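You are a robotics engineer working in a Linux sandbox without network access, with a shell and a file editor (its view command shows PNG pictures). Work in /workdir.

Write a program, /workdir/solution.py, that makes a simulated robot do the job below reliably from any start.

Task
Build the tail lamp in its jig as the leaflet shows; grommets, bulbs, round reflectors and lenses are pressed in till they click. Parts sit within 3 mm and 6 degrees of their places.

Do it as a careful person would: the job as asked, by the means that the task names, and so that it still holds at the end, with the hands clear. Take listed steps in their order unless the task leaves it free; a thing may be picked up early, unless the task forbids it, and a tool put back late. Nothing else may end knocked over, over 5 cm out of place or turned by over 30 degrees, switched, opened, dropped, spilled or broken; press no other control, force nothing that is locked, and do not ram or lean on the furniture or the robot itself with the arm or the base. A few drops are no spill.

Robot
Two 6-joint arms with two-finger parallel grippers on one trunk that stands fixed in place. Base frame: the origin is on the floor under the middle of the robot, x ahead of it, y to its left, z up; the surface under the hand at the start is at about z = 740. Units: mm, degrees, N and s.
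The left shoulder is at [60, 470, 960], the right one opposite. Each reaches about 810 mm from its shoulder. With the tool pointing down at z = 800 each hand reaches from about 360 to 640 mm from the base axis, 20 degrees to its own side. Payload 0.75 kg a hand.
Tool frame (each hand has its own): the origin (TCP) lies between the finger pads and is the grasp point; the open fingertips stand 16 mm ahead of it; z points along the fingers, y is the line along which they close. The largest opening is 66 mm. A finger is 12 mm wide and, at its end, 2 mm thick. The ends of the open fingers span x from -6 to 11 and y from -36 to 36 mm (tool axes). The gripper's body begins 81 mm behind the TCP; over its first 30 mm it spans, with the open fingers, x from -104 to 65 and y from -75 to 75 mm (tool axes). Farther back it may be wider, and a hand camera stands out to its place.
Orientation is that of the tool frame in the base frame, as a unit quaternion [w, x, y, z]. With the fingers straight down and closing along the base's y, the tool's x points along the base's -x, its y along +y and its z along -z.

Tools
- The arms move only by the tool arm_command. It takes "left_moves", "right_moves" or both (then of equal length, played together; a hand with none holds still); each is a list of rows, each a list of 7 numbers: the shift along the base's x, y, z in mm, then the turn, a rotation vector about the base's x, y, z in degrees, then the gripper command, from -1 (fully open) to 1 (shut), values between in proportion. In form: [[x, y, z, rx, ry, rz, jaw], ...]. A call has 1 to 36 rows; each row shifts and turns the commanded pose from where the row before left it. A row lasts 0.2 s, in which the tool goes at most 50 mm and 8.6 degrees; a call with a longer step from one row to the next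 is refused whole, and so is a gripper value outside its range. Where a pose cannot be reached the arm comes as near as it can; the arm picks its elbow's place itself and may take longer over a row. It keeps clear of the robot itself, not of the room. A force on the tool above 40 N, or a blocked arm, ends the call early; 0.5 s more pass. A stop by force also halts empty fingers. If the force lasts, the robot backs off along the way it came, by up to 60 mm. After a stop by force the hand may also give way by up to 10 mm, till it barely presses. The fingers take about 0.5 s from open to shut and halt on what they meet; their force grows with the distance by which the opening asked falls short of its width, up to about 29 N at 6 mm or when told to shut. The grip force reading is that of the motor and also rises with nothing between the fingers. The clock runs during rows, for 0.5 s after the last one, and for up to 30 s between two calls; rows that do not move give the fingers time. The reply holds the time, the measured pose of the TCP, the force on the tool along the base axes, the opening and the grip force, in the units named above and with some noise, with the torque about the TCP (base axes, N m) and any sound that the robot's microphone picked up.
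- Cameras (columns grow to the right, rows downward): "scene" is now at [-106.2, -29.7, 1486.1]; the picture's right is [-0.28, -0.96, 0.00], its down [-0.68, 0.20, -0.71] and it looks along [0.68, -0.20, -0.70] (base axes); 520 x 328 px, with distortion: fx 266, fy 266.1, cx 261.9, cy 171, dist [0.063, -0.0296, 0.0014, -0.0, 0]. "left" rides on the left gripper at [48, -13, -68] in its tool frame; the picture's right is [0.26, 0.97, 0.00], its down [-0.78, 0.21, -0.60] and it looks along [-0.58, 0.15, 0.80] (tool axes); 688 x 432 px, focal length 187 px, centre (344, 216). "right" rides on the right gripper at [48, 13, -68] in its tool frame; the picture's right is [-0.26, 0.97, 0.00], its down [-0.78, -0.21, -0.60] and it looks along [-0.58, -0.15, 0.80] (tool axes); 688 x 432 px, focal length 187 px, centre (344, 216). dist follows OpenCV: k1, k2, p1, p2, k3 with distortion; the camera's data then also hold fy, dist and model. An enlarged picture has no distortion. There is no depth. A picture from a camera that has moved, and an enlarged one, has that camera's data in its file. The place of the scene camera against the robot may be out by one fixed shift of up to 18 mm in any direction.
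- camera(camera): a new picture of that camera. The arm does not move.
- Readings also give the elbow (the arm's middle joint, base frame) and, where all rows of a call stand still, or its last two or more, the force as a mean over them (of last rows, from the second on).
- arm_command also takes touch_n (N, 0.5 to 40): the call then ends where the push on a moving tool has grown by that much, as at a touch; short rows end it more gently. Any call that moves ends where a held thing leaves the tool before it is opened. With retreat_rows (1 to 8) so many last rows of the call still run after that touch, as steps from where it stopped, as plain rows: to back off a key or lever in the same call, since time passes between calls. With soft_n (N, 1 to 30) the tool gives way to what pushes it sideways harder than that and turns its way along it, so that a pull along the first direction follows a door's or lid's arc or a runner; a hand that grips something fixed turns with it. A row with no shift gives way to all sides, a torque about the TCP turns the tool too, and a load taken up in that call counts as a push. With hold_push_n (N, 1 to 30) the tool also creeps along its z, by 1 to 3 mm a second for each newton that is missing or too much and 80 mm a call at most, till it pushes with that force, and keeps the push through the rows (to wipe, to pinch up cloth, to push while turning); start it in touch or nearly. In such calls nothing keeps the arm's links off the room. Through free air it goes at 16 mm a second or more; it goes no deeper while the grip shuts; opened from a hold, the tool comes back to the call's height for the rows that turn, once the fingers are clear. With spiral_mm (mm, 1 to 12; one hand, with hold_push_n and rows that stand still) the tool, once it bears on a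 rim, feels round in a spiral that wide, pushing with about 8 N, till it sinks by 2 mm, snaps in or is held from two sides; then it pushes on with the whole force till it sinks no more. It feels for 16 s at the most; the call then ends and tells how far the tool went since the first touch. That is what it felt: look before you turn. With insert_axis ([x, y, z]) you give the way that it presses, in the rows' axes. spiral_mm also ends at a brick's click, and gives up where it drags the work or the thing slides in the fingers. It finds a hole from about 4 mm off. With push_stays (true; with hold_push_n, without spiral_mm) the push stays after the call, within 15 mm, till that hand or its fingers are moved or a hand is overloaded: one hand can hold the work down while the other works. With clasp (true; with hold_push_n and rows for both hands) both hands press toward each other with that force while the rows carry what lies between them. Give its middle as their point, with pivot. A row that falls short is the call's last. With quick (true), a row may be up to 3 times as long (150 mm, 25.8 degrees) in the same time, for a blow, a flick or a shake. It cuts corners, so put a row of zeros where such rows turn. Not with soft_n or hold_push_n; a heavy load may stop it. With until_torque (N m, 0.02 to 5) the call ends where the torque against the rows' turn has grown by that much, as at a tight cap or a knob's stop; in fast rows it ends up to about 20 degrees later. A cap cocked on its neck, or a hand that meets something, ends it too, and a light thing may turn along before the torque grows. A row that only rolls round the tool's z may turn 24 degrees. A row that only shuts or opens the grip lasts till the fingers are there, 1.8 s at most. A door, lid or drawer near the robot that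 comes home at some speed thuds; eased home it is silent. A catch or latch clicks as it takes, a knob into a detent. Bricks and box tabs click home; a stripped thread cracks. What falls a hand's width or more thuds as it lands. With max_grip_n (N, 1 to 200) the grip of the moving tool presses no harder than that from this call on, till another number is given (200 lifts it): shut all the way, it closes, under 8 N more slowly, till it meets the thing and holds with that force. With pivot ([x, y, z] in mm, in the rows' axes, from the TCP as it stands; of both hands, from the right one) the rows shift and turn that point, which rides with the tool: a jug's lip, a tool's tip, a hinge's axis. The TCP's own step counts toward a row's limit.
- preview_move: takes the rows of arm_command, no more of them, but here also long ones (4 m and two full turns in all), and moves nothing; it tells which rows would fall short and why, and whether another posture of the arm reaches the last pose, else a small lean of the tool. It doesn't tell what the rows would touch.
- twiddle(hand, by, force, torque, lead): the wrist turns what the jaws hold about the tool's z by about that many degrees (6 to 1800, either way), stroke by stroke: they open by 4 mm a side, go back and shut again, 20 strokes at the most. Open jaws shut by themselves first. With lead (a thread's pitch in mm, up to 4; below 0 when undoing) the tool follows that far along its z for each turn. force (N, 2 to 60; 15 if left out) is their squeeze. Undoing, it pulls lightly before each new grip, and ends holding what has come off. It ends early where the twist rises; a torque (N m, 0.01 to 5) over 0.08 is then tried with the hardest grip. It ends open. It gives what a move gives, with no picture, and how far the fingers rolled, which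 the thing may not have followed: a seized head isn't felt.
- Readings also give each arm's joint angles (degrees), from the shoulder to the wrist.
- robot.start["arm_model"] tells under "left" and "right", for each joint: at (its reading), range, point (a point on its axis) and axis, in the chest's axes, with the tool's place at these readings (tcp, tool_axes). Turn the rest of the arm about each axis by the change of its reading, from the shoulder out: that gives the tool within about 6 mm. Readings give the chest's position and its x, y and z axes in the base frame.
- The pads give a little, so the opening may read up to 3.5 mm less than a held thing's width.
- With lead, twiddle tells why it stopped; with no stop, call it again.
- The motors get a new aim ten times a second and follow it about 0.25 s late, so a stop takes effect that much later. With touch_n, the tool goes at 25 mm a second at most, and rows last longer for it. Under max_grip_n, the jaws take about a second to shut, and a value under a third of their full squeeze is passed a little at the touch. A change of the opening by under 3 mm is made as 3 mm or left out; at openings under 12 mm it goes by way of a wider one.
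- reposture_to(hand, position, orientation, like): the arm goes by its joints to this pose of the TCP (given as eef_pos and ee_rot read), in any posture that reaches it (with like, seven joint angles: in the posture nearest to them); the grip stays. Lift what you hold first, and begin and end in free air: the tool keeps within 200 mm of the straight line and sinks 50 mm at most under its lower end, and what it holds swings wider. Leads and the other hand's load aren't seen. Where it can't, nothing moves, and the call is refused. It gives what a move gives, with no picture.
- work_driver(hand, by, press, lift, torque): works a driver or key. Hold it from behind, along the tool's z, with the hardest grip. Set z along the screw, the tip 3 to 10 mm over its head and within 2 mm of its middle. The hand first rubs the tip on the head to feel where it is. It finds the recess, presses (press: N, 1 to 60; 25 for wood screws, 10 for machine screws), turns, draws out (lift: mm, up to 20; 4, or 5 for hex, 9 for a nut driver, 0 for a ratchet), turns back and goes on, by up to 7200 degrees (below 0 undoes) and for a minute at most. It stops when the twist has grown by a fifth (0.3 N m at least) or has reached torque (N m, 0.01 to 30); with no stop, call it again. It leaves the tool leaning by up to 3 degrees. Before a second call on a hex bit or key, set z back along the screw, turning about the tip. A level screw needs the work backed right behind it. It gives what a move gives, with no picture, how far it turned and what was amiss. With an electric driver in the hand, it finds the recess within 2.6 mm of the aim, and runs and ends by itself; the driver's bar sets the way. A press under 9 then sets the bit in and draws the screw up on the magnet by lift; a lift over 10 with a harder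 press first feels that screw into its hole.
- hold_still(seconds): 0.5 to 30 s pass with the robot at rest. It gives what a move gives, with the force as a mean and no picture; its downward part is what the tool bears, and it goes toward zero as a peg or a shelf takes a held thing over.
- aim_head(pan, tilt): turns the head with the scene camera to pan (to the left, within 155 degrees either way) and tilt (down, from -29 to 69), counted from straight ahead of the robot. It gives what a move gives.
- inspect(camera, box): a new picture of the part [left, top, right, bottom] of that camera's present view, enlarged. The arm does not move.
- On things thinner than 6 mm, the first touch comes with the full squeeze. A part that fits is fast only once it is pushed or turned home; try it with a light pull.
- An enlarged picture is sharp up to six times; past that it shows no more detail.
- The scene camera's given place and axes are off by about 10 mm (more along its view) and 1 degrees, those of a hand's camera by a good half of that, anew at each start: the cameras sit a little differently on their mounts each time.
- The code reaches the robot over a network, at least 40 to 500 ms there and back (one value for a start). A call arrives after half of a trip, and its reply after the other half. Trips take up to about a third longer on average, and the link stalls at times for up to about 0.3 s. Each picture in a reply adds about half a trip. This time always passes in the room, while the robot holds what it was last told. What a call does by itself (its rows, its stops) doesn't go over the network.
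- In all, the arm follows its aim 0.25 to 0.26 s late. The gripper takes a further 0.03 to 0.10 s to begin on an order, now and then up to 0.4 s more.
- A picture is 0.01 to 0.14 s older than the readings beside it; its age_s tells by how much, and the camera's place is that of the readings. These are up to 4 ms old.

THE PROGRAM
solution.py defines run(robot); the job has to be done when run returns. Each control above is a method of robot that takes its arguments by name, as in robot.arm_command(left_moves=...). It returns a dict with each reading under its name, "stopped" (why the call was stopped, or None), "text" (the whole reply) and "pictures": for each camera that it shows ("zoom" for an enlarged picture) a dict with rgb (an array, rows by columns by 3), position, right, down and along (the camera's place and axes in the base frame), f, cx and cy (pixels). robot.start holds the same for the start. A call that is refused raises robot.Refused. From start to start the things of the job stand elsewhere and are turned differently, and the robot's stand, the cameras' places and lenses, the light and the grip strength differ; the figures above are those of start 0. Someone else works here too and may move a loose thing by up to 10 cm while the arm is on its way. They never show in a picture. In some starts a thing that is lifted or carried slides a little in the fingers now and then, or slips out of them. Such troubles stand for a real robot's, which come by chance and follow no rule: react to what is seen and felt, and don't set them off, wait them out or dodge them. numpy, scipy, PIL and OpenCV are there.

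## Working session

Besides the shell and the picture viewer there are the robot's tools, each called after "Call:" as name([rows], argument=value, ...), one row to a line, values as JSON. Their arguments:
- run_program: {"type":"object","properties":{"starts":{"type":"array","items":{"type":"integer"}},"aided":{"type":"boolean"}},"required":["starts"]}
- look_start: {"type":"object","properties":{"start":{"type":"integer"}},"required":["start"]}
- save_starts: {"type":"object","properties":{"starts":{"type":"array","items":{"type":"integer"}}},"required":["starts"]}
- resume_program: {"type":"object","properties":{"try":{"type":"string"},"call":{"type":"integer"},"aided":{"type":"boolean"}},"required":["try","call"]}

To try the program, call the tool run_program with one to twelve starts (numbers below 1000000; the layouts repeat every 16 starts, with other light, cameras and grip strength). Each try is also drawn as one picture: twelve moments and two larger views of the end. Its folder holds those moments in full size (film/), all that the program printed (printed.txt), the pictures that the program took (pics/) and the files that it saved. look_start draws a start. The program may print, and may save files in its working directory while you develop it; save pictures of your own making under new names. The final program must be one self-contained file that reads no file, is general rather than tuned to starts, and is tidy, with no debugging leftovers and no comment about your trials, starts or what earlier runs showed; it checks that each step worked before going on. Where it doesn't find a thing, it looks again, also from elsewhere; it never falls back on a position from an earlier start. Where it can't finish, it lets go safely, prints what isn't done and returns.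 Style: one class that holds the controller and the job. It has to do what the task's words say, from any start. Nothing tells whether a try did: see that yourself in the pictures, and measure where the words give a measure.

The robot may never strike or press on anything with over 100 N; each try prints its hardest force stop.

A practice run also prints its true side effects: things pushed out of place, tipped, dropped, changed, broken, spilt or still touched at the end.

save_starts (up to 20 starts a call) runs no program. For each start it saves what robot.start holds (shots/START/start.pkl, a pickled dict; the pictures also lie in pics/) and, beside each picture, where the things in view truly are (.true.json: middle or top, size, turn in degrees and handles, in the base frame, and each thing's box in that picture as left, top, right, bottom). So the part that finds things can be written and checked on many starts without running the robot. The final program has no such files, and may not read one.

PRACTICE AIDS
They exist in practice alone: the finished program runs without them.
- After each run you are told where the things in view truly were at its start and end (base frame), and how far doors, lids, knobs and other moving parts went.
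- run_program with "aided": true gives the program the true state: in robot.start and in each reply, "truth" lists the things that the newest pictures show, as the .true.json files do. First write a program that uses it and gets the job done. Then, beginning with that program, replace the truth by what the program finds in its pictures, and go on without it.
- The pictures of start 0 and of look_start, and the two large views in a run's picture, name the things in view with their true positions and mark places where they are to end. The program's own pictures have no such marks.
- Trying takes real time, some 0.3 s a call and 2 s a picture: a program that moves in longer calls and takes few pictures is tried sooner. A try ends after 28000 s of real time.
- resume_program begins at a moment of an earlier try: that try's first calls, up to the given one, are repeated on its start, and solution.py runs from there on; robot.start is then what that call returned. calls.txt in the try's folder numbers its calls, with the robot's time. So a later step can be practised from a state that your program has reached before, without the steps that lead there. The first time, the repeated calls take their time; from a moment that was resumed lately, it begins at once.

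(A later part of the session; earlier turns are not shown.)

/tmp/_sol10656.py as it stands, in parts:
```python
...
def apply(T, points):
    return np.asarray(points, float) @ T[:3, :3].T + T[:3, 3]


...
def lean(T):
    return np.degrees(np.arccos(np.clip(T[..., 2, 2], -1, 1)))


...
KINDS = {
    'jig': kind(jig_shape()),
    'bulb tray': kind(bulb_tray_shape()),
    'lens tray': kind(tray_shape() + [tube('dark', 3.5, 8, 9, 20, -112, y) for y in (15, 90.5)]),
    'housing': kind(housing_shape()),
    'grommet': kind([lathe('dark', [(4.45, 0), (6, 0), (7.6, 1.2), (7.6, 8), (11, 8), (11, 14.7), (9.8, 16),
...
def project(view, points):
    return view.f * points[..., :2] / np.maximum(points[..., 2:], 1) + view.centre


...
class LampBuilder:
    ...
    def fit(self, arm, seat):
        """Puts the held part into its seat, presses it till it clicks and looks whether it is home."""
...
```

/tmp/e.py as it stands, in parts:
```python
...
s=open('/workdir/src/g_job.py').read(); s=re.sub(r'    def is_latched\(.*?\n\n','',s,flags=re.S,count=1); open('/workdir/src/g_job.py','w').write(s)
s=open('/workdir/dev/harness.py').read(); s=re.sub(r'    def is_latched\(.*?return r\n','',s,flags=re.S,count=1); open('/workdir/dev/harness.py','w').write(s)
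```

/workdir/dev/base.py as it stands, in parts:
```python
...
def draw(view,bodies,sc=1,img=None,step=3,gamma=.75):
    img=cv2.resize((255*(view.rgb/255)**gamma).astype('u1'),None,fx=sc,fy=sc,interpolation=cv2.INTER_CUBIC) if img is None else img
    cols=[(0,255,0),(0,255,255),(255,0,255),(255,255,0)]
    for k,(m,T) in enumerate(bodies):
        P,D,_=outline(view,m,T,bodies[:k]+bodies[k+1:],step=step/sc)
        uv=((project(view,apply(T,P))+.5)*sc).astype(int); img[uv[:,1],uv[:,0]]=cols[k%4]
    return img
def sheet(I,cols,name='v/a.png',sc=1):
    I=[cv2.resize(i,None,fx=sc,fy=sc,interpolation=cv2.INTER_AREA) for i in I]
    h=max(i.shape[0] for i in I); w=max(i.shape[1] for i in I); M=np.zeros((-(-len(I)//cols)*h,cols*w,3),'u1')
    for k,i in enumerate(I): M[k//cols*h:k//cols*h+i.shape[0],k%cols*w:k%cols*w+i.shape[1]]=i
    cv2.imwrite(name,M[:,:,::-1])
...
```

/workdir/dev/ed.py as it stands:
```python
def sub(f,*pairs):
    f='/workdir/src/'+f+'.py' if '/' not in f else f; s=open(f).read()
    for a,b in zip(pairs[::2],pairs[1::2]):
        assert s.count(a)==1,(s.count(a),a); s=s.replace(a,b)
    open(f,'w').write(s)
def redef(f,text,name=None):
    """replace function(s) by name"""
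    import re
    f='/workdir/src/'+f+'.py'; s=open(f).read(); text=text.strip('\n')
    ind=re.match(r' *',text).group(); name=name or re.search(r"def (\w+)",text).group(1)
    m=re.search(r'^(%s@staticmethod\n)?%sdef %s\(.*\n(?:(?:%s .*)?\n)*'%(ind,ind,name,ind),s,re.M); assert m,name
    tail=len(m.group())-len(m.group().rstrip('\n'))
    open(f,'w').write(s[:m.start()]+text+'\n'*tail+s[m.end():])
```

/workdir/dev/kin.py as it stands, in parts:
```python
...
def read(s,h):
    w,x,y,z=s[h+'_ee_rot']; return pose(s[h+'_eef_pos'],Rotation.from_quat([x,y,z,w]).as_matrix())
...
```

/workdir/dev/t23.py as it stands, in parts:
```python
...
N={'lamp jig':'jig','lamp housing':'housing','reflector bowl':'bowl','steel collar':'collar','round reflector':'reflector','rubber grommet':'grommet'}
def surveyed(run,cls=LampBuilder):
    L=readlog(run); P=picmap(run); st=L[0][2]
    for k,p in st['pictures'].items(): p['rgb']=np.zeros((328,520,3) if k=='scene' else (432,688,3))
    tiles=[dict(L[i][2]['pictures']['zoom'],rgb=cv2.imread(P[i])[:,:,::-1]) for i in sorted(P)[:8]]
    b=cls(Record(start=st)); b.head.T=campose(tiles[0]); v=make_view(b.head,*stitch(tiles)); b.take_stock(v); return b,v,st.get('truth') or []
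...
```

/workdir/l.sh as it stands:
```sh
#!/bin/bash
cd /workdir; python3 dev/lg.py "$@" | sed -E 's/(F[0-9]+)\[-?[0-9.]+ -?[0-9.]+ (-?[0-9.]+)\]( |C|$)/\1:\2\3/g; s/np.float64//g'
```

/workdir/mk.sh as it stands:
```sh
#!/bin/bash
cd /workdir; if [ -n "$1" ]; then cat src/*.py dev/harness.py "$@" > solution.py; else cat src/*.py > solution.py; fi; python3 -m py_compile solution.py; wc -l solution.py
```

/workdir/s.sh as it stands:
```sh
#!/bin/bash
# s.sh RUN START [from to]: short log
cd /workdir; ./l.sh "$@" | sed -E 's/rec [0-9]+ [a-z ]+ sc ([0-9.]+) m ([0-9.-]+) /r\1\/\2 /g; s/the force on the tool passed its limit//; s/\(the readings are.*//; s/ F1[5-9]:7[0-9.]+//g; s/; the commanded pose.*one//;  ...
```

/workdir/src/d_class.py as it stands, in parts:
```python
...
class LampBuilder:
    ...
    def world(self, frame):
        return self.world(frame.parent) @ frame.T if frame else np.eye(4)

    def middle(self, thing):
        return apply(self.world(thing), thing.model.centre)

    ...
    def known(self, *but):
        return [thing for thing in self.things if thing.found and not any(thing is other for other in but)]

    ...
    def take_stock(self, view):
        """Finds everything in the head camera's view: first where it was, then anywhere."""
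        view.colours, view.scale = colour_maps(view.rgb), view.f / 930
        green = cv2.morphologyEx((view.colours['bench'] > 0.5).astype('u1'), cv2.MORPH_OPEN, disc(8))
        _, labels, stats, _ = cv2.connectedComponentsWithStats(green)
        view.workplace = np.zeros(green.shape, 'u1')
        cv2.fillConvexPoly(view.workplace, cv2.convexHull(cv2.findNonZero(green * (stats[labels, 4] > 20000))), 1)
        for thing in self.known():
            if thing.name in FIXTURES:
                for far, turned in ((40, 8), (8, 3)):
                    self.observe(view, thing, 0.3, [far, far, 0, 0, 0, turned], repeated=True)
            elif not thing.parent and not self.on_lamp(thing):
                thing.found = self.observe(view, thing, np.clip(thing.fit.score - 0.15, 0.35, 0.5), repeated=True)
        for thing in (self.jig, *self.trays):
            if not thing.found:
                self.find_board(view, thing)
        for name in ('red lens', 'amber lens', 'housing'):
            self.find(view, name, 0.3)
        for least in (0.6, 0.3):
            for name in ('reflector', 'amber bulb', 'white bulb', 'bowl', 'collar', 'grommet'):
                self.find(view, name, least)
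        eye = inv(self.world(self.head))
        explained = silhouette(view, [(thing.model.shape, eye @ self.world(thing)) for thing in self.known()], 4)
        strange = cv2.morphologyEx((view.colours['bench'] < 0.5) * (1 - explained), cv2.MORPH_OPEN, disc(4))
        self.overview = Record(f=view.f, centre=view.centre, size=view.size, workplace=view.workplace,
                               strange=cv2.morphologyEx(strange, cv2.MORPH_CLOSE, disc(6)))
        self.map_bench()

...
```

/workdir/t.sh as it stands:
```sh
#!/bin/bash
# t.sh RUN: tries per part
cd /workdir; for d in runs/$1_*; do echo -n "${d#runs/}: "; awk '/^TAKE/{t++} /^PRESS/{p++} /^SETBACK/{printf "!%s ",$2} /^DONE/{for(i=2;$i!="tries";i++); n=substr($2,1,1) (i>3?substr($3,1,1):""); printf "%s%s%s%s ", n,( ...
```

```bash
cd /workdir && diff <(sed -n '/def judge/,/def adopt/p' /tmp/src_028/d_class.py) <(sed -n '/def judge/,/def adopt/p' src/d_class.py) | grep '^<' | cut -c1-170; cat > dev/t34.py <<'E'
exec(open('dev/t23.py').read().split("if __name__")[0])
class D(LampBuilder):
    def recognise(s,view,thing,pixel):
        f=super().recognise(view,thing,pixel)
        if thing.name in('bowl','white bulb') and f.merit>.2: print(thing.name,pixel.round(),apply(f.world,thing.model.centre).round(),'l%d sc%.2f m%.2f col%.2f sp%.2f'%(lean(f.world),f.score,f.merit,f.colour,f.spill))
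        return f
    def adopt(s,view,thing,fit):
        super().adopt(view,thing,fit)
        if thing.name in('bowl','white bulb'): print(' ADOPT',thing.name,s.middle(thing).round())
b,v,tr=surveyed(sys.argv[1],D)
print([(t['name'],t['centre'],t['tilt']) for t in tr if 'bowl' in t['name'] or 'white' in t['name']])
eye=inv(b.world(b.head)); img=draw(v,[(x.model.shape,eye@b.world(x)) for x in b.known()],step=2)
u,w=project(v,apply(eye,b.middle(b.trays[0]))).astype(int); sheet([img[max(w-330,0):w+250,u-380:u+380]],1,sc=1.5)
E
python3 dev/t34.py 028_start53
```

```text
<     def judge(self, view, thing, W, around):
<         spread = adjoint(inv(W) @ pose(apply(W, model.centre))) * [side, side, 8 if fixture else 3, tilt, tilt, 5]
<         fit = locate(view, model, inv(eye) @ W, around, spread)
<         fit.world, fit.tilt, scale = self.grounded(view, thing, eye @ fit.T), tilt, view.f / fit.T[2, 3]
<         patch = skin(view, model, fit.T, around(fit.T))
<         fit.colour = np.r_[sample(view.colours[model.colour], patch), 0].mean(dtype=float)
<         if thing.name.endswith('bulb') and view.camera is self.head:  # upright, it looks as if it pointed away
<             fit.merit += 0.1 * (lean(fit.world) < 8)
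<             fit.merit -= 0.04 * np.clip(fit.world[2, 3] - (eye @ fit.T)[2, 3] - 3, 0, 7.5)
<         best, around = Record(merit=-9, score=0), None
<             guesses = []
<             for R in group:
<                 heart = apply(R, model.centre if model.radius > 40 else model.shape[0].centre)
<                 T = inv(eye) @ self.grounded(view, thing, pose(sighted - heart) @ R)
<                 around, size = around or self.surroundings(view, thing, T), model.radius * view.f / T[2, 3]
<                 score, T = slide(view, model, T, around(T), view.colours[model.colour], 0.4 * size)
<                 guesses.append((score + likelihood(model, R), eye @ T))
<             for _, W in sorted(guesses, key=lambda guess: -guess[0])[:5]:
<                 fit = self.judge(view, thing, self.grounded(view, thing, W), around)
<                 around = self.surroundings(view, thing, inv(self.world(view.camera)) @ W)
<                 fits += [self.judge(view, thing, W, around)] * int(best[i, j] > 0.6)
<         if thing.name != 'amber lens':
<     def candidates(self, view, name, count):
<         colour = view.colours[model.colour] * self.unexplained(view, model.colour)
<             taken = [self.middle(other) for other in self.known() if other.model.radius < 100]
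<             taken += [spot for kind_name, spot in self.mirages if kind_name == name
<                       and (view.camera is self.head or fit.merit < 0.6)]
<                 norm(apply(fit.world, model.centre) - spot) > 0.7 * model.radius for spot in taken)
<                     tried.append(self.recognise(view, missing[0], pixel))
<                     tried[-1].pixel = pixel
<                     if plausible(tried[-1]) and tried[-1].merit > 0.7 and tried[-1].spill < 0.15:
white bulb [1399.  301.] [ 448. -395.  770.] l0 sc0.55 m0.80 col0.95 sp0.01
 ADOPT white bulb [ 448. -395.  770.]
white bulb [1540.  292.] [ 461. -509.  761.] l1 sc0.31 m0.39 col0.87 sp0.27
white bulb [1195.  112.] [ 692. -281.  750.] l91 sc0.34 m0.28 col0.96 sp0.32
white bulb [1315.  235.] [ 531. -360.  759.] l88 sc0.49 m0.35 col0.60 sp0.19
white bulb [1168.  184.] [ 591. -246.  759.] l83 sc0.44 m0.28 col0.66 sp0.24
bowl [1540.  295.] [ 461. -512.  758.] l65 sc0.58 m0.54 col0.52 sp0.00
bowl [1270.  169.] [ 614. -322.  759.] l59 sc0.39 m0.27 col0.89 sp0.36
bowl [1165.  184.] [ 582. -233.  762.] l0 sc0.64 m0.81 col0.60 sp0.03
 ADOPT bowl [ 582. -233.  762.]
bowl [1312.  235.] [ 521. -344.  762.] l0 sc0.71 m0.90 col0.58 sp0.00
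 ADOPT bowl [ 521. -344.  762.]
bowl [1240.  166.] [ 612. -305.  753.] l0 sc0.55 m0.54 col0.62 sp0.23
bowl [1042.  103.] [ 699. -139.  759.] l41 sc0.56 m0.24 col0.98 sp0.57
white bulb [1540.  292.] [ 461. -509.  761.] l1 sc0.31 m0.39 col0.87 sp0.27
white bulb [1195.  112.] [ 692. -281.  750.] l91 sc0.34 m0.28 col0.96 sp0.32
 ADOPT white bulb [ 461. -509.  761.]
bowl [1270.  169.] [ 614. -322.  759.] l59 sc0.39 m0.27 col0.89 sp0.36
bowl [1240.  166.] [ 612. -305.  753.] l0 sc0.55 m0.54 col0.62 sp0.23
bowl [1042.  103.] [ 699. -139.  759.] l41 sc0.56 m0.24 col0.98 sp0.57
bowl [814. 178.] [596.  66. 770.] l81 sc0.53 m0.32 col0.49 sp0.13
 ADOPT bowl [ 612. -305.  753.]
bowl [1279.  175.] [ 598. -324.  768.] l69 sc0.32 m0.37 col0.81 sp0.01
 ADOPT bowl [ 599. -325.  766.]
[('reflector bowl', [591.0, -212.0, 762.0], 0), ('reflector bowl', [532.0, -325.0, 762.0], 0), ('reflector bowl', [623.0, -284.0, 753.0], 0), ('reflector bowl', [474.0, -494.0, 758.0], 66), ('white bulb', [632.0, -316.0, 750.0], 90), ('white bulb', [460.0, -377.0, 770.0], 0)]
```

View /workdir/v/a.png

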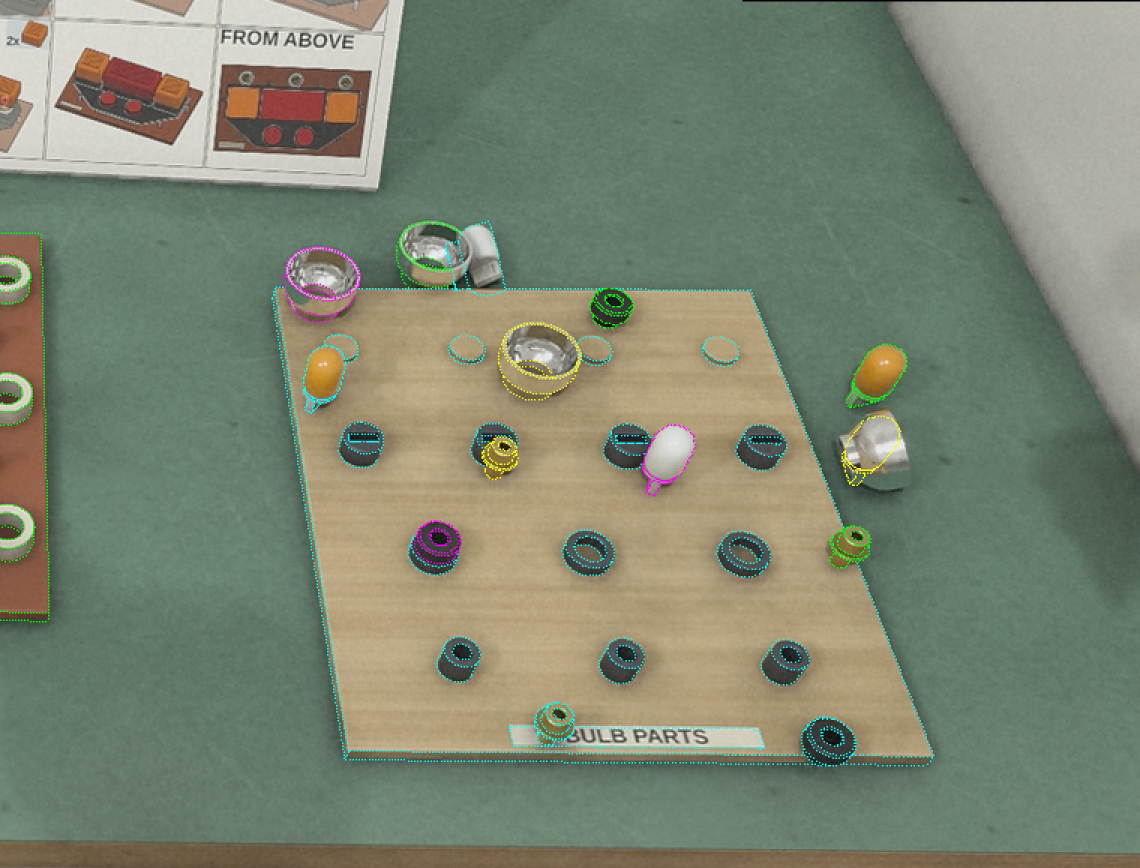

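```bash
cd /workdir && python3 - <<'E'
exec(open('dev/ed.py').read())
sub('d_class',"for least in (0.6, 0.3):","for least in (0.6, 0.45, 0.3):")
E
cat > dev/t35.py <<'E'
exec(open('dev/t23.py').read().split("if __name__")[0])
for run in sys.argv[1:]:
    t0=time.time(); b,v,tr=surveyed(run); out=[]; pairs=[]
    tr=[t for t in tr if N.get(t['name'],t['name']) in KINDS]
    def near(t,off=0):
        c=[x for x in b.known() if x.name==N.get(t['name'],t['name'])]
        return min(c,key=lambda x:norm(b.middle(x)-off-t['centre'])) if c else None
    off=np.median([b.middle(near(t))-t['centre'] for t in tr if near(t) and t['centre'][1]<-100],axis=0)
    for t in tr:
        x=near(t,off)
        if not x: continue
        W=b.world(x); d=b.middle(x)-off-t['centre']
        if norm(d)>(12 if t['centre'][1]<-100 else 40) or abs(lean(W)-t['tilt'])>12: out.append('%s%s d%s tilt %d/%d'%(x.name,t['centre'][:2],d.round(),lean(W),t['tilt']))
    print(run,'%.0fs'%(time.time()-t0),'miss',[x.name for x in b.things if not x.found],'low',['%s %.2f'%(x.name,x.fit.merit) for x in b.known() if x.fit.merit<.45],*out,flush=True)
E
R=($(cd runs; ls -d 027_* 028_*)); (python3 dev/t35.py ${R[@]:0:9} & python3 dev/t35.py ${R[@]:9}; wait) | sort | cut -c1-300
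```

```text
027_start34 20s miss [] low []
027_start38 22s miss [] low []
027_start39 21s miss [] low []
027_start40 18s miss [] low []
027_start41 22s miss [] low [] white bulb[612.0, -336.0] d[-10.   5.   9.] tilt 0/0
027_start44 27s miss [] low []
027_start45 22s miss [] low [] collar[385.0, -480.0] d[-6.  7.  9.] tilt 0/0
027_start46 19s miss [] low [] white bulb[664.0, -434.0] d[-10.   6.   8.] tilt 0/0
028_start48 20s miss [] low []
028_start49 38s miss [] low ['bowl 0.38']
028_start51 28s miss [] low []
028_start52 25s miss [] low [] bowl[720.0, -313.0] d[-65. -52.   5.] tilt 0/21
028_start53 41s miss [] low ['white bulb 0.35'] white bulb[632.0, -316.0] d[-173.  -60.   20.] tilt 0/90
028_start56 15s miss [] low []
028_start58 37s miss [] low ['lens tray 0.44'] white bulb[612.0, -282.0] d[-11.   4.   9.] tilt 0/0
028_start59 22s miss [] low []
028_start63 37s miss [] low ['collar 0.35'] collar[617.0, -483.0] d[-10.   6.  10.] tilt 73/71
```

```bash
cd /workdir && ./mk.sh dev/x8.py && rm -rf /tmp/src_029 && cp -r src /tmp/src_029; df -h /workdir | tail -1; free -m | head -2
```

```text
2110 solution.py
/dev/vda        252G   18G   64G  22% /
               total        used        free      shared  buff/cache   available
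Mem:            3984         393        3213          13         647        3591
```

Call:
run_program(starts=[65,68,66,70,71,72,73,75,78], aided=true)

```text
start 65: the program ran to its end; ended at 2149 s after 1415 calls; force stops 0; side effects: lamp lens on the floor; picture: runs/029_start65/film.png
truly, at the start (base frame, mm): lamp jig middle [580.0, -30.0, 756.0], turned -90.0 degrees; lamp housing middle [628.0, 277.0, 764.0], turned -88.0 degrees; reflector bowl middle [512.0, -459.0, 762.0], turned -104.0 degrees; reflector bowl middle [720.0, -263.0, 757.0], turned -156.0 degrees; reflector bowl middle [728.0, -379.0, 758.0], turned -160.0 degrees; reflector bowl middle [650.0, -489.0, 753.0], turned -179.0 degrees; steel collar middle [433.0, -276.0, 761.0], turned 147.0 degrees; steel collar middle [548.0, -268.0, 761.0], turned -103.0 degrees; steel collar middle [456.0, -464.0, 761.0], turned -157.0 degrees; amber bulb middle [421.0, -446.0, 770.0], turned -97.0 degrees; white bulb middle [619.0, -273.0, 770.0], turned 76.0 degrees; white bulb middle [497.0, -294.0, 770.0], turned -38.0 degrees; amber bulb middle [633.0, -435.0, 770.0], turned -36.0 degrees; amber lens middle [521.0, 193.0, 767.0], turned -88.0 degrees; red lens middle [517.0, 323.0, 767.0], turned -88.0 degrees; amber lens middle [436.0, 190.0, 767.0], turned -88.0 degrees
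truly, at the end (base frame, mm): lamp jig middle [415.0, -31.0, 756.0], turned -93.0 degrees; lamp housing middle [416.0, -32.0, 777.0], turned -92.0 degrees; reflector bowl middle [429.0, 60.0, 789.0], turned -74.0 degrees; steel collar middle [477.0, 58.0, 775.0], turned -109.0 degrees; amber bulb middle [429.0, 60.0, 794.0], turned 88.0 degrees; amber lens middle [306.0, 763.0, 18.0], turned 163.0 degrees; red lens middle [426.0, -32.0, 803.0], turned 88.0 degrees; amber lens middle [422.0, -124.0, 803.0], turned 88.0 degrees; round reflector middle [369.0, 0.0, 776.0], turned 168.0 degrees; round reflector middle [366.0, -60.0, 776.0], turned -22.0 degrees; rubber grommet middle [477.0, 58.0, 769.0], turned -37.0 degrees
Trying again: there is no way to take the amber lens.
Trying again: the amber lens is not home.
Trying again: the amber lens is not where it was seen.
Trying again: no amber lens is to be seen.
Trying again: no amber lens is to be seen.
Trying again: no amber lens is to be seen.
Trying again: no amber lens is to be seen.
Trying again: no amber lens is to be seen.
Trying again: no amber lens is to be seen.
Trying again: no amber lens is to be seen.

start 68: the program ran to its end; ended at 1779 s after 1037 calls; force stops 0; side effects: none; picture: runs/029_start68/film.png
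truly, at the start (base frame, mm): lamp jig middle [571.0, -12.0, 756.0], turned -14.0 degrees; lamp housing middle [633.0, 269.0, 764.0], turned -89.0 degrees; reflector bowl middle [706.0, -182.0, 757.0], turned -164.0 degrees; reflector bowl middle [720.0, -313.0, 757.0], turned 124.0 degrees; reflector bowl middle [655.0, -366.0, 762.0], turned -90.0 degrees; reflector bowl middle [654.0, -530.0, 753.0], turned -148.0 degrees; steel collar middle [401.0, -296.0, 761.0], turned 10.0 degrees; steel collar middle [438.0, -304.0, 761.0], turned -64.0 degrees; steel collar middle [400.0, -488.0, 749.0], turned -176.0 degrees; amber bulb middle [494.0, -203.0, 770.0], turned -56.0 degrees; white bulb middle [522.0, -300.0, 770.0], turned 3.0 degrees; white bulb middle [407.0, -379.0, 770.0], turned 103.0 degrees; amber bulb middle [550.0, -446.0, 770.0], turned -104.0 degrees; amber lens middle [524.0, 187.0, 767.0], turned -89.0 degrees; red lens middle [522.0, 317.0, 767.0], turned -89.0 degrees; amber lens middle [439.0, 186.0, 767.0], turned -89.0 degrees
truly, at the end (base frame, mm): lamp jig middle [457.0, 11.0, 756.0], turned -4.0 degrees; lamp housing middle [457.0, 12.0, 777.0], turned -4.0 degrees; steel collar middle [369.0, 76.0, 775.0], turned -23.0 degrees; steel collar middle [460.0, 70.0, 775.0], turned 36.0 degrees; steel collar middle [552.0, 64.0, 775.0], turned 156.0 degrees; amber bulb middle [366.0, 28.0, 794.0], turned -2.0 degrees; white bulb middle [431.0, 24.0, 794.0], turned -4.0 degrees; white bulb middle [484.0, 20.0, 794.0], turned -5.0 degrees; amber lens middle [366.0, 28.0, 803.0], turned -4.0 degrees; red lens middle [458.0, 22.0, 803.0], turned 176.0 degrees; amber lens middle [549.0, 16.0, 803.0], turned -4.0 degrees; round reflector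 middle [424.0, -34.0, 776.0], turned -161.0 degrees; round reflector middle [484.0, -38.0, 776.0], turned -93.0 degrees; rubber grommet middle [369.0, 76.0, 769.0], turned -98.0 degrees; rubber grommet middle [461.0, 70.0, 769.0], turned -58.0 degrees; rubber grommet middle [552.0, 64.0, 769.0], turned -14.0 degrees
Trying again: the bowl is not where it was seen.
The tail lamp is built.

start 66: the program ran to its end; ended at 2379 s after 1512 calls; force stops 1, the hardest at 40 N; side effects: none; picture: runs/029_start66/film.png
truly, at the start (base frame, mm): lamp jig middle [420.0, -86.0, 756.0], turned -4.0 degrees; lamp housing middle [585.0, 200.0, 764.0], turned -86.0 degrees; reflector bowl middle [330.0, -282.0, 762.0], turned -92.0 degrees; reflector bowl middle [526.0, -407.0, 762.0], turned -163.0 degrees; reflector bowl middle [628.0, -510.0, 753.0], turned 80.0 degrees; reflector bowl middle [512.0, -535.0, 762.0], turned -15.0 degrees; steel collar middle [380.0, -448.0, 761.0], turned -180.0 degrees; steel collar middle [423.0, -434.0, 761.0], turned -112.0 degrees; steel collar middle [384.0, -557.0, 761.0], turned 24.0 degrees; amber bulb middle [360.0, -517.0, 770.0], turned 135.0 degrees; white bulb middle [451.0, -356.0, 770.0], turned -90.0 degrees; white bulb middle [512.0, -473.0, 770.0], turned 50.0 degrees; amber bulb middle [504.0, -606.0, 761.0], turned 105.0 degrees; amber lens middle [418.0, 90.0, 767.0], turned -90.0 degrees; red lens middle [442.0, 222.0, 767.0], turned -90.0 degrees; amber lens middle [333.0, 90.0, 767.0], turned -90.0 degrees
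truly, at the end (base frame, mm): lamp jig middle [374.0, -73.0, 756.0], turned -4.0 degrees; lamp housing middle [374.0, -73.0, 777.0], turned -3.0 degrees; reflector bowl middle [329.0, -283.0, 762.0], turned -92.0 degrees; reflector bowl middle [355.0, -258.0, 753.0], turned -88.0 degrees; reflector bowl middle [628.0, -510.0, 753.0], turned 80.0 degrees; steel collar middle [379.0, -448.0, 761.0], turned -180.0 degrees; steel collar middle [423.0, -434.0, 761.0], turned -112.0 degrees; steel collar middle [286.0, -10.0, 775.0], turned 11.0 degrees; white bulb middle [450.0, -356.0, 770.0], turned -90.0 degrees; white bulb middle [511.0, -473.0, 770.0], turned 50.0 degrees; amber bulb middle [464.0, -225.0, 750.0], turned -31.0 degrees; amber lens middle [283.0, -58.0, 803.0], turned 176.0 degrees; red lens middle [461.0, 199.0, 767.0], turned 0.0 degrees; amber lens middle [407.0, -200.0, 758.0], turned -90.0 degrees; round reflector middle [254.0, -187.0, 749.0], turned -171.0 degrees; round reflector middle [342.0, -119.0, 776.0], turned 128.0 degrees
Trying again: test drop.
Trying again: test drop.
Trying again: test drop.
Trying again: test drop.
Trying again: the bowl is not where it was seen.
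Trying again: test drop.
Trying again: test drop.
Trying again: test drop.
Trying again: the red lens does not go in.
Trying again: the red lens does not go in.
Trying again: the red lens does not go in.
Trying again: the red lens does not go in.
Trying again: test drop.
Trying again: the amber lens does not go in.
Trying again: the amber lens does not go in.
Trying again: the amber lens does not go in.
Trying again: the amber lens does not go in.
Trying again: the amber lens does not go in.

start 70: the program ran to its end; ended at 2156 s after 1334 calls; force stops 0; side effects: lamp eye on the floor; picture: runs/029_start70/film.png
truly, at the start (base frame, mm): lamp jig middle [480.0, -30.0, 756.0], turned -90.0 degrees; lamp housing middle [528.0, 270.0, 764.0], turned -90.0 degrees; reflector bowl middle [415.0, -464.0, 762.0], turned 78.0 degrees; reflector bowl middle [592.0, -300.0, 762.0], turned -5.0 degrees; reflector bowl middle [555.0, -366.0, 762.0], turned -90.0 degrees; reflector bowl middle [571.0, -517.0, 753.0], turned -19.0 degrees; steel collar middle [507.0, -347.0, 761.0], turned 180.0 degrees; steel collar middle [341.0, -384.0, 761.0], turned -70.0 degrees; steel collar middle [595.0, -464.0, 761.0], turned 15.0 degrees; amber bulb middle [446.0, -219.0, 770.0], turned 79.0 degrees; white bulb middle [452.0, -323.0, 770.0], turned -74.0 degrees; white bulb middle [446.0, -366.0, 770.0], turned -21.0 degrees; amber bulb middle [496.0, -483.0, 761.0], turned -161.0 degrees; amber lens middle [418.0, 190.0, 767.0], turned -90.0 degrees; red lens middle [418.0, 320.0, 767.0], turned -90.0 degrees; amber lens middle [333.0, 190.0, 767.0], turned -90.0 degrees
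truly, at the end (base frame, mm): lamp jig middle [329.0, -26.0, 756.0], turned -93.0 degrees; lamp housing middle [329.0, -25.0, 777.0], turned -93.0 degrees; reflector bowl middle [466.0, -142.0, 758.0], turned 35.0 degrees; reflector bowl middle [555.0, -366.0, 762.0], turned -90.0 degrees; reflector bowl middle [571.0, -517.0, 753.0], turned -19.0 degrees; steel collar middle [511.0, -354.0, 756.0], turned -175.0 degrees; steel collar middle [500.0, -178.0, 748.0], turned 35.0 degrees; amber bulb middle [444.0, -176.0, 750.0], turned -87.0 degrees; white bulb middle [452.0, -323.0, 770.0], turned -74.0 degrees; white bulb middle [446.0, -366.0, 770.0], turned -21.0 degrees; amber lens middle [344.0, 66.0, 803.0], turned -93.0 degrees; red lens middle [515.0, 297.0, 767.0], turned -90.0 degrees; amber lens middle [335.0, -118.0, 803.0], turned -93.0 degrees; round reflector middle [283.0, 7.0, 776.0], turned -58.0 degrees; rubber grommet middle [387.0, -29.0, 770.0], turned 122.0 degrees; rubber grommet middle [451.0, -62.0, 748.0], turned -168.0 degrees
Trying again: test drop.
Trying again: the left arm was stopped: stopped in row 3 (left hand): the held thing left the tool; the commanded pose is now the measured one.
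Trying again: test drop.
Trying again: the fingers did not close on the collar.
Trying again: test drop.
Trying again: the collar does not go in.
Trying again: the fingers did not get round the collar.
Trying again: the fingers did not get round the collar.
Trying again: test drop.
Trying again: the bowl is not where it was seen.
Trying again: the bowl does not go in.
Trying again: the bowl is not where it was seen.
Trying again: the bowl is not where it was seen.
Trying again: test drop.
Trying again: test drop.
Trying again: test drop.
Trying again: the red lens does not go in.
Trying again: the red lens does not go in.
Trying again: the red lens does not go in.
Trying again: the red lens does not go in.
Trying again: test drop.

start 71: the program ran to its end; ended at 1897 s after 1174 calls; force stops 3, the hardest at 44 N; side effects: none; picture: runs/029_start71/film.png
truly, at the start (base frame, mm): lamp jig middle [515.0, -67.0, 756.0], turned 175.0 degrees; lamp housing middle [540.0, 277.0, 764.0], turned -86.0 degrees; reflector bowl middle [551.0, -214.0, 762.0], turned -89.0 degrees; reflector bowl middle [553.0, -286.0, 762.0], turned -89.0 degrees; reflector bowl middle [587.0, -360.0, 762.0], turned -95.0 degrees; reflector bowl middle [511.0, -530.0, 753.0], turned -14.0 degrees; steel collar middle [425.0, -363.0, 761.0], turned 158.0 degrees; steel collar middle [514.0, -368.0, 761.0], turned 156.0 degrees; steel collar middle [306.0, -456.0, 761.0], turned 76.0 degrees; amber bulb middle [383.0, -203.0, 770.0], turned -172.0 degrees; white bulb middle [486.0, -313.0, 770.0], turned 25.0 degrees; white bulb middle [373.0, -281.0, 770.0], turned 80.0 degrees; amber bulb middle [443.0, -498.0, 761.0], turned -79.0 degrees; amber lens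 middle [436.0, 190.0, 767.0], turned -86.0 degrees; red lens middle [427.0, 320.0, 767.0], turned -86.0 degrees; amber lens middle [351.0, 184.0, 767.0], turned -86.0 degrees
truly, at the end (base frame, mm): lamp jig middle [403.0, -4.0, 756.0], turned 173.0 degrees; lamp housing middle [403.0, -5.0, 777.0], turned 173.0 degrees; reflector bowl middle [549.0, -74.0, 758.0], turned 67.0 degrees; reflector bowl middle [587.0, -360.0, 762.0], turned -95.0 degrees; reflector bowl middle [511.0, -530.0, 753.0], turned -14.0 degrees; steel collar middle [305.0, -50.0, 775.0], turned 174.0 degrees; steel collar middle [304.0, -134.0, 752.0], turned 130.0 degrees; steel collar middle [305.0, -457.0, 761.0], turned 76.0 degrees; amber bulb middle [383.0, -204.0, 770.0], turned -172.0 degrees; white bulb middle [462.0, -194.0, 759.0], turned 135.0 degrees; amber bulb middle [443.0, -498.0, 761.0], turned -79.0 degrees; amber lens middle [310.0, -3.0, 803.0], turned -7.0 degrees; red lens middle [402.0, -15.0, 803.0], turned 173.0 degrees; amber lens middle [183.0, -26.0, 64.0], turned -170.0 degrees; round reflector middle [320.0, 395.0, 758.0], turned 160.0 degrees; round reflector middle [379.0, 47.0, 776.0], turned -81.0 degrees
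Trying again: the left arm was stopped: stopped in row 9 (left hand): the held thing left the tool; the commanded pose is now the measured one.
Trying again: test drop.
Trying again: test drop.
Trying again: there is no way to take the collar.
Trying again: the right arm was stopped: stopped in row 7 (right hand): the force on the tool passed its limit at 42 N (the readings are from after the stop); the commanded pose is now the measured one.
Trying again: the right arm was stopped: stopped in row 7 (right hand): the force on the tool passed its limit at 40 N (the readings are from after the stop); the commanded pose is now the measured one.
Trying again: the right arm was stopped: stopped in row 7 (right hand): the force on the tool passed its limit at 44 N (the readings are from after the stop); the commanded pose is now the measured one.
Trying again: test drop.
Trying again: test drop.
Trying again: test drop.
Trying again: test drop.
Trying again: the red lens lies awkwardly in the fingers.
Trying again: test drop.
Trying again: no amber lens is to be seen.
Trying again: no amber lens is to be seen.
Trying again: no amber lens is to be seen.
Trying again: no amber lens is to be seen.
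Trying again: no amber lens is to be seen.

start 72: the program ran to its end; ended at 1508 s after 955 calls; force stops 0; side effects: none; picture: runs/029_start72/film.png
truly, at the start (base frame, mm): lamp jig middle [428.0, -162.0, 756.0], turned -13.0 degrees; lamp housing middle [489.0, 192.0, 764.0], turned -81.0 degrees; reflector bowl middle [536.0, -318.0, 762.0], turned 39.0 degrees; reflector bowl middle [538.0, -404.0, 762.0], turned 165.0 degrees; reflector bowl middle [540.0, -472.0, 762.0], turned -18.0 degrees; reflector bowl middle [505.0, -538.0, 762.0], turned -90.0 degrees; steel collar middle [457.0, -357.0, 761.0], turned -179.0 degrees; steel collar middle [260.0, -429.0, 761.0], turned -22.0 degrees; steel collar middle [261.0, -337.0, 761.0], turned 91.0 degrees; amber bulb middle [382.0, -308.0, 770.0], turned 178.0 degrees; white bulb middle [349.0, -407.0, 770.0], turned 117.0 degrees; white bulb middle [430.0, -466.0, 772.0], turned -90.0 degrees; amber bulb middle [467.0, -594.0, 761.0], turned 57.0 degrees; amber lens middle [393.0, 96.0, 767.0], turned -81.0 degrees; red lens middle [373.0, 225.0, 767.0], turned -81.0 degrees; amber lens middle [309.0, 83.0, 767.0], turned -81.0 degrees
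truly, at the end (base frame, mm): 
Trying again: test drop.
Trying again: test drop.
Trying again: test drop.
Trying again: the collar is not where it was seen.
Trying again: test drop.
Trying again: test drop.
Trying again: test drop.
Trying again: test drop.
Trying again: the red lens does not go in.
Trying again: the red lens does not go in.
Trying again: the red lens does not go in.
Trying again: the red lens does not go in.
Trying again: test drop.

start 73: the program ran to its end; ended at 1373 s after 727 calls; force stops 0; side effects: none; picture: runs/029_start73/film.png
truly, at the start (base frame, mm): lamp jig middle [500.0, -48.0, 756.0], turned -1.0 degrees; lamp housing middle [574.0, 243.0, 764.0], turned -97.0 degrees; reflector bowl middle [555.0, -272.0, 762.0], turned -90.0 degrees; reflector bowl middle [529.0, -342.0, 762.0], turned -105.0 degrees; reflector bowl middle [604.0, -401.0, 762.0], turned -26.0 degrees; reflector bowl middle [536.0, -502.0, 762.0], turned -31.0 degrees; steel collar middle [368.0, -423.0, 761.0], turned 6.0 degrees; steel collar middle [309.0, -353.0, 761.0], turned -119.0 degrees; steel collar middle [290.0, -523.0, 752.0], turned -6.0 degrees; amber bulb middle [307.0, -296.0, 759.0], turned -67.0 degrees; white bulb middle [612.0, -336.0, 761.0], turned -80.0 degrees; white bulb middle [349.0, -329.0, 770.0], turned -116.0 degrees; amber bulb middle [494.0, -563.0, 761.0], turned -97.0 degrees; amber lens middle [441.0, 138.0, 767.0], turned -89.0 degrees; red lens middle [439.0, 268.0, 767.0], turned -89.0 degrees; amber lens middle [356.0, 138.0, 767.0], turned -89.0 degrees
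truly, at the end (base frame, mm): lamp jig middle [391.0, -28.0, 756.0], turned -6.0 degrees; lamp housing middle [391.0, -28.0, 777.0], turned -6.0 degrees; reflector bowl middle [555.0, -272.0, 762.0], turned -90.0 degrees; reflector bowl middle [604.0, -401.0, 762.0], turned -26.0 degrees; reflector bowl middle [536.0, -502.0, 762.0], turned -31.0 degrees; steel collar middle [397.0, 30.0, 775.0], turned 4.0 degrees; steel collar middle [440.0, -180.0, 750.0], turned -114.0 degrees; steel collar middle [290.0, -523.0, 752.0], turned -6.0 degrees; amber bulb middle [307.0, -296.0, 759.0], turned -67.0 degrees; white bulb middle [449.0, -230.0, 750.0], turned 95.0 degrees; amber bulb middle [494.0, -563.0, 761.0], turned -97.0 degrees; amber lens middle [483.0, -27.0, 803.0], turned -6.0 degrees; red lens middle [392.0, -18.0, 803.0], turned -6.0 degrees; amber lens middle [300.0, -8.0, 803.0], turned -5.0 degrees; round reflector middle [416.0, -78.0, 776.0], turned -74.0 degrees; round reflector middle [404.0, 180.0, 758.0], turned 130.0 degrees
Trying again: test drop.
Trying again: test drop.
Trying again: test drop.
Trying again: test drop.
Trying again: the bowl is not where it was seen.
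Trying again: the bowl is not where it was seen.
Trying again: the bowl is not where it was seen.
Trying again: the bowl is not where it was seen.
Trying again: test drop.
Trying again: test drop.
Trying again: test drop.
Trying again: the red lens is not home.
Trying again: test drop.

start 75: the program ran to its end; ended at 1950 s after 1173 calls; force stops 1, the hardest at 43 N; side effects: none; picture: runs/029_start75/film.png
truly, at the start (base frame, mm): lamp jig middle [544.0, -31.0, 756.0], turned 171.0 degrees; lamp housing middle [672.0, 287.0, 764.0], turned 101.0 degrees; reflector bowl middle [463.0, -164.0, 758.0], turned -144.0 degrees; reflector bowl middle [724.0, -292.0, 753.0], turned 143.0 degrees; reflector bowl middle [655.0, -366.0, 762.0], turned -90.0 degrees; reflector bowl middle [555.0, -502.0, 753.0], turned -96.0 degrees; steel collar middle [467.0, -271.0, 761.0], turned -36.0 degrees; steel collar middle [417.0, -306.0, 761.0], turned -105.0 degrees; steel collar middle [387.0, -420.0, 752.0], turned -33.0 degrees; amber bulb middle [523.0, -230.0, 770.0], turned -94.0 degrees; white bulb middle [634.0, -283.0, 770.0], turned 157.0 degrees; white bulb middle [611.0, -362.0, 770.0], turned 176.0 degrees; amber bulb middle [652.0, -514.0, 761.0], turned 72.0 degrees; amber lens middle [515.0, 193.0, 767.0], turned -88.0 degrees; red lens middle [510.0, 323.0, 767.0], turned -88.0 degrees; amber lens middle [430.0, 190.0, 767.0], turned -88.0 degrees
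truly, at the end (base frame, mm): lamp jig middle [456.0, 14.0, 756.0], turned 177.0 degrees; lamp housing middle [456.0, 13.0, 777.0], turned 177.0 degrees; reflector bowl middle [463.0, -164.0, 758.0], turned -144.0 degrees; reflector bowl middle [724.0, -292.0, 753.0], turned 143.0 degrees; reflector bowl middle [548.0, -84.0, 759.0], turned -165.0 degrees; steel collar middle [544.0, -108.0, 747.0], turned -130.0 degrees; steel collar middle [544.0, -50.0, 775.0], turned -65.0 degrees; amber bulb middle [523.0, -230.0, 770.0], turned -94.0 degrees; white bulb middle [470.0, 42.0, 776.0], turned 69.0 degrees; amber bulb middle [652.0, -514.0, 761.0], turned 72.0 degrees; amber lens middle [364.0, 9.0, 803.0], turned -3.0 degrees; red lens middle [456.0, 3.0, 803.0], turned -3.0 degrees; round reflector middle [502.0, 462.0, 749.0], turned -101.0 degrees; round reflector middle [429.0, 63.0, 776.0], turned 168.0 degrees; rubber grommet middle [545.0, -327.0, 757.0], turned 86.0 degrees; rubber grommet middle [472.0, -312.0, 757.0], turned 7.0 degrees
Trying again: test drop.
Trying again: test drop.
Trying again: test drop.
Trying again: test drop.
Trying again: test drop.
Trying again: the white bulb is not where it was seen.
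Trying again: test drop.
Trying again: the reflector is not home.
Trying again: test drop.
Trying again: the red lens is not home.
Trying again: test drop.
Trying again: the fingers did not get round the amber lens.
Trying again: the left arm was stopped: stopped in row 4 (left hand): the force on the tool passed its limit at 43 N (the readings are from after the stop); the commanded pose is now the measured one.
Trying again: the amber lens is not where it was seen.
Trying again: no amber lens is to be seen.
Trying again: no amber lens is to be seen.
Trying again: no amber lens is to be seen.
Trying again: no amber lens is to be seen.

start 78: the program ran to its end; ended at 2678 s after 1639 calls; force stops 1, the hardest at 44 N; side effects: lamp bowl on the floor; picture: runs/029_start78/film.png
truly, at the start (base frame, mm): lamp jig middle [490.0, -106.0, 756.0], turned 13.0 degrees; lamp housing middle [596.0, 168.0, 764.0], turned -91.0 degrees; reflector bowl middle [605.0, -322.0, 762.0], turned -90.0 degrees; reflector bowl middle [605.0, -394.0, 762.0], turned -90.0 degrees; reflector bowl middle [582.0, -474.0, 762.0], turned -84.0 degrees; reflector bowl middle [623.0, -625.0, 753.0], turned 123.0 degrees; steel collar middle [503.0, -438.0, 761.0], turned -144.0 degrees; steel collar middle [454.0, -384.0, 761.0], turned 149.0 degrees; steel collar middle [338.0, -379.0, 752.0], turned 68.0 degrees; amber bulb middle [443.0, -297.0, 770.0], turned -50.0 degrees; white bulb middle [664.0, -434.0, 761.0], turned 44.0 degrees; white bulb middle [500.0, -351.0, 770.0], turned 169.0 degrees; amber bulb middle [555.0, -615.0, 761.0], turned -2.0 degrees; amber lens middle [484.0, 90.0, 767.0], turned -91.0 degrees; red lens middle [453.0, 264.0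, 767.0], turned 174.0 degrees; amber lens middle [399.0, 92.0, 767.0], turned -91.0 degrees
truly, at the end (base frame, mm): lamp jig middle [445.0, -74.0, 756.0], turned 0.0 degrees; lamp housing middle [445.0, -73.0, 777.0], turned -1.0 degrees; reflector bowl middle [445.0, -225.0, 758.0], turned -165.0 degrees; reflector bowl middle [-214.0, -134.0, 18.0], turned 110.0 degrees; reflector bowl middle [361.0, -232.0, 753.0], turned -8.0 degrees; reflector bowl middle [623.0, -625.0, 753.0], turned 123.0 degrees; steel collar middle [354.0, -13.0, 775.0], turned -129.0 degrees; steel collar middle [337.0, -75.0, 786.0], turned -106.0 degrees; steel collar middle [385.0, -103.0, 773.0], turned -18.0 degrees; amber bulb middle [353.0, -61.0, 794.0], turned -1.0 degrees; white bulb middle [664.0, -434.0, 761.0], turned 44.0 degrees; white bulb middle [499.0, -351.0, 770.0], turned 170.0 degrees; amber bulb middle [555.0, -615.0, 761.0], turned -2.0 degrees; amber lens middle [470.0, 106.0, 767.0], turned -110.0 degrees; red lens middle [503.0, 57.0, 787.0], turned -59.0 degrees; amber lens middle [542.0, -222.0, 758.0], turned 180.0 degrees
Trying again: test drop.
Trying again: test drop.
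Trying again: the fingers did not close on the collar.
Trying again: test drop.
Trying again: the collar does not go in.
Trying again: the collar does not go in.
Trying again: test drop.
Trying again: the bowl has turned in the fingers.
Trying again: the fingers did not get round the bowl.
Trying again: the fingers did not close on the bowl.
Trying again: the bowl does not go in.
Trying again: test drop.
Trying again: test drop.
Trying again: test drop.
Trying again: the red lens is not where it was seen.
Trying again: the red lens is not where it was seen.
Trying again: the red lens is not where it was seen.
Trying again: the red lens is not where it was seen.
Trying again: test drop.
Trying again: the amber lens does not go in.
Trying again: the fingers did not get round the amber lens.
Trying again: the amber lens has turned in the fingers.
Trying again: the amber lens does not go in.
Trying again: the amber lens does not go in.
Trying again: the amber lens does not go in.
Not fitted: amber lens
```

```bash
cd /workdir; ./t.sh 029 | cut -c1-260; grep -n 'no way' runs/029_start65/dbg.txt; ./s.sh 029 65 | awk '/DONE red lens/{f=1} f' | head -24 | cut -c1-420
```

```text
029_start65: h g/p1 g/p1 g/t2/p1 c c c/p2 b b b/t2 b/t2 wb wb ab ab/p1 r r rl/p1 !740 !793 !834 al/t4/p2 !966 !1039 !1112 !1185 !1258 !1331 !1404 END cpu 493 rss 309END quit
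029_start66: !79 h/t2 !135 g/t2/p1 !201 c/t2 !252 !272 b/t3 !318 ab/t2 !373 r2/t2 !441 !537 !647 !752 !861 !896 al/t7/p1 !1052 !1159 !1268 !1383 !1493 END cpu 359 rss 315END quit
029_start68: !42 h g/p1 g/p1 g/t3/p1 c c c3/t2/p2 b4 b b/t2 b4/t2 wb/p1 wb ab2 ab/p1 r r2/t3 rl/p1 al/p1 al/p1 END cpu 289 rss 299
029_start70: !89 !113 h/t3 !176 g3/t2 !249 !276 !392 !429 !457 !491 !509 !617 !644 !663 !689 ab/t11 !744 r/t2 !800 !895 !997 !1107 !1215 !1246 al/t7/p1 al/p1 END cpu 435 rss 309END quit
029_start71: !81 h/t2 !140 g/t3/p1 !228 !246 !311 !388 !471 !502 b/t6 !556 wb/t2 !613 r/t2 !661 !688 rl/t3/p1 !759 al/t2/p1 !871 !944 !1017 !1090 !1163 END cpu 439 rss 316END quit
029_start72: !80 h/t2 !134 g/t2/p1 !194 !210 c/t3 !262 b2/t2 !317 ab/t2 !369 r/t2 !430 !527 !631 !730 !834 !864 al/t7/p1 al/p1 END cpu 234 rss 305END quit
029_start73: !82 h/t2 !144 g/t2/p1 !207 c/t2 !263 !283 !301 !319 !337 !364 wb/t7 !420 r/t2/p1 !487 !572 rl/t3/p3 !637 al/t2/p1 al/p1 END cpu 362 rss 322END quit
029_start75: !103 h/t2 !162 g/t2/p1 !227 c/t2 !281 b/t2 !333 !352 wb/t2 !408 !486 r/t5/p2 !575 !650 rl/t3/p2 !741 !776 !802 al3/t5 !870 !943 !1016 !1089 !1162 END cpu 549 rss 306END quit
029_start78: !70 h/t2 !130 g3/t2 !195 !223 !329 !449 c/t5 !503 !570 !607 !629 !732 !770 ab/t7 !826 r2/t3/p1 !926 !944 !960 !976 !992 !1015 !1130 !1167 !1279 !1398 !1512 !1627 END cpu 596 rss 306
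947:SETBACK 740 there is no way to take the amber lens
PRESS 726 [-0.4 0.3 -1.4] 0.3 F4:826.9 F10:827 F16:826.8 F22:826.4C slant 19 left DONE red lens tries 1 t=1213 [0 0 0] e[1.1 -4.9 -2.2] yaw 87/88 tilt 0/0
@738 EXAM amber lens [476 185 758] lean 0 cost 0.6 left NIS24 e[18.4 -8.3 -15.8] yaw 1/92 tilt 1/0
SETBACK 740 there is no way to take the amber lens
@750 EXAM amber lens [523 185 764] lean 0 cost 0.0 left e[4.3 -4.9 -3.5] yaw 91/92 tilt 0/0
TAKE amber lens left w56 cost 0.0 gtilt 7 slant 7 seat [-92 0] grip 760 55.0 29.6
hover 766 [-0.3 0.2 11.2] F0:5.1 F4:1.2 F7:1.2 F10:1
PRESS 776 [0.1 -0.1 -0.8] 1.3 F4:828.2 F10:828.2 F16:828.1 F22:828.1 F26:827 F30:826.9 F34:827 slant 1 left NIS37
SETBACK 793 the amber lens is not home
@803 EXAM amber lens [433 55 812] lean 2 cost 3.0 right r0.41/0.53 lean 1 moved [10.2 91.2 -46.8] r0.55/0.24 lean 1 moved [-10.6 20.4 -9.2] r0.73/0.77 lean 1 moved [-2.2 48.9 -8.8] e[4.7 -6 -2.6] yaw 91/92 tilt 0/0
TAKE amber lens left w58 cost 14.1 gtilt 45 slant 45 seat [-92 0] stop (([596., -4., 740]), 0)
!! 811 None thud, thud, thud grip 818 57.0 30.3 F2:763.4
@827 EXAM amber lens [446 186 758] lean 0 cost 6.0 left r0.48/0.01 lean 81 moved [5 -13.7 32.1] r0.66/0.39 lean 82 moved [-29.8 -0.4 21.1] r0.66/-0.03 lean 90 moved [-58.9 0.4 -5.6]
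SETBACK 834 the amber lens is not where it was seen survey 844 missing ['amber lens']
@844 EXAM amber lens [597 -4 760] lean 0 cost 6.1 right e[2.8 -5.4 -3] yaw 42/43 tilt 1/0
TAKE amber lens right w56 cost 7.0 gtilt 38 slant 36 seat [92 0] stop (([532., -564., 740]), 0) grip 852 55.0 30.0 NIS19 F2:764.1
@861 EXAM amber lens [532 -566 758] lean 0 cost 0.4 right e[-1.2 -4.3 -1.7] yaw 90/91 tilt 2/0
TAKE amber lens right w56 cost 0.4 gtilt 0 slant 2 seat [92 0] grip 871 55.0 29.7
hover 880 [1.6 0.6 8.7] F0:3.7 F4:1.1 F7:1 F10:1.1
PRESS 890 [-0.1 0 -0.2] 0.5 F4:826.3 F10:826.3 F16:826.2 F22:826 F26:825.3C slant 0 right DONE amber lens tries 1 t=1495 [0 0 0] e[1.3 -4 -1.8] yaw 87/88 tilt 0/0
@902 survey 911 missing ['amber lens'] r0.84/0.08 lean 46 moved [280.9 580 -4.2] r0.80/0.28 lean 49 moved [228.5 560.3 -7.3] r0.39/-0.05 lean 93 moved [247 595.9 -2.8] r0.41/0.01 lean 85 moved [231.2 606 -11.5] r0.46/-0.00 lean 1 moved [249.6 615.4 -20.7] r0.67/-0.06 lean 2 moved [-155.5 391.7 -19.8] r0.67/0.05 lean 0 moved [427.5 -367.8 -21] r0.72/-0.03 lean 85 moved [476.5 -400.6 -19.9]
SETBACK 966 no amber lens is to be seen survey 976 missing ['amber lens']
@976 survey 984 missing ['amber lens'] r0.92/0.16 lean 46 moved [261.7 574.9 1] r0.40/-0.03 lean 93 moved [246 594.8 -1.9] r0.48/0.12 lean 89 moved [219.8 570.8 7.6] r0.46/0.00 lean 95 moved [238.4 594.4 -1.6] r0.67/-0.07 lean 2 moved [-156.7 391.5 -19.7] r0.68/-0.03 lean 1 moved [427.2 -368.5 -20.5] r0.73/-0.03 lean 85 moved [412.4 -419.8 3.8]
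SETBACK 1039 no amber lens is to be seen survey 1049 missing ['amber lens']
@1049 survey 1057 missing ['amber lens'] r0.92/0.15 lean 46 moved [261.4 573.3 1.8] r0.33/-0.08 lean 100 moved [288.3 634.7 -10.9] r0.51/0.02 lean 84 moved [239.1 595.5 -0.4] r0.48/0.01 lean 85 moved [239.3 596 -1] r0.71/-0.05 lean 2 moved [-161.1 382.3 5.8] r0.60/0.09 lean 1 moved [428.7 -364.9 -20.4] r0.67/-0.09 lean 89 moved [438.8 -402.5 -12.8]
```

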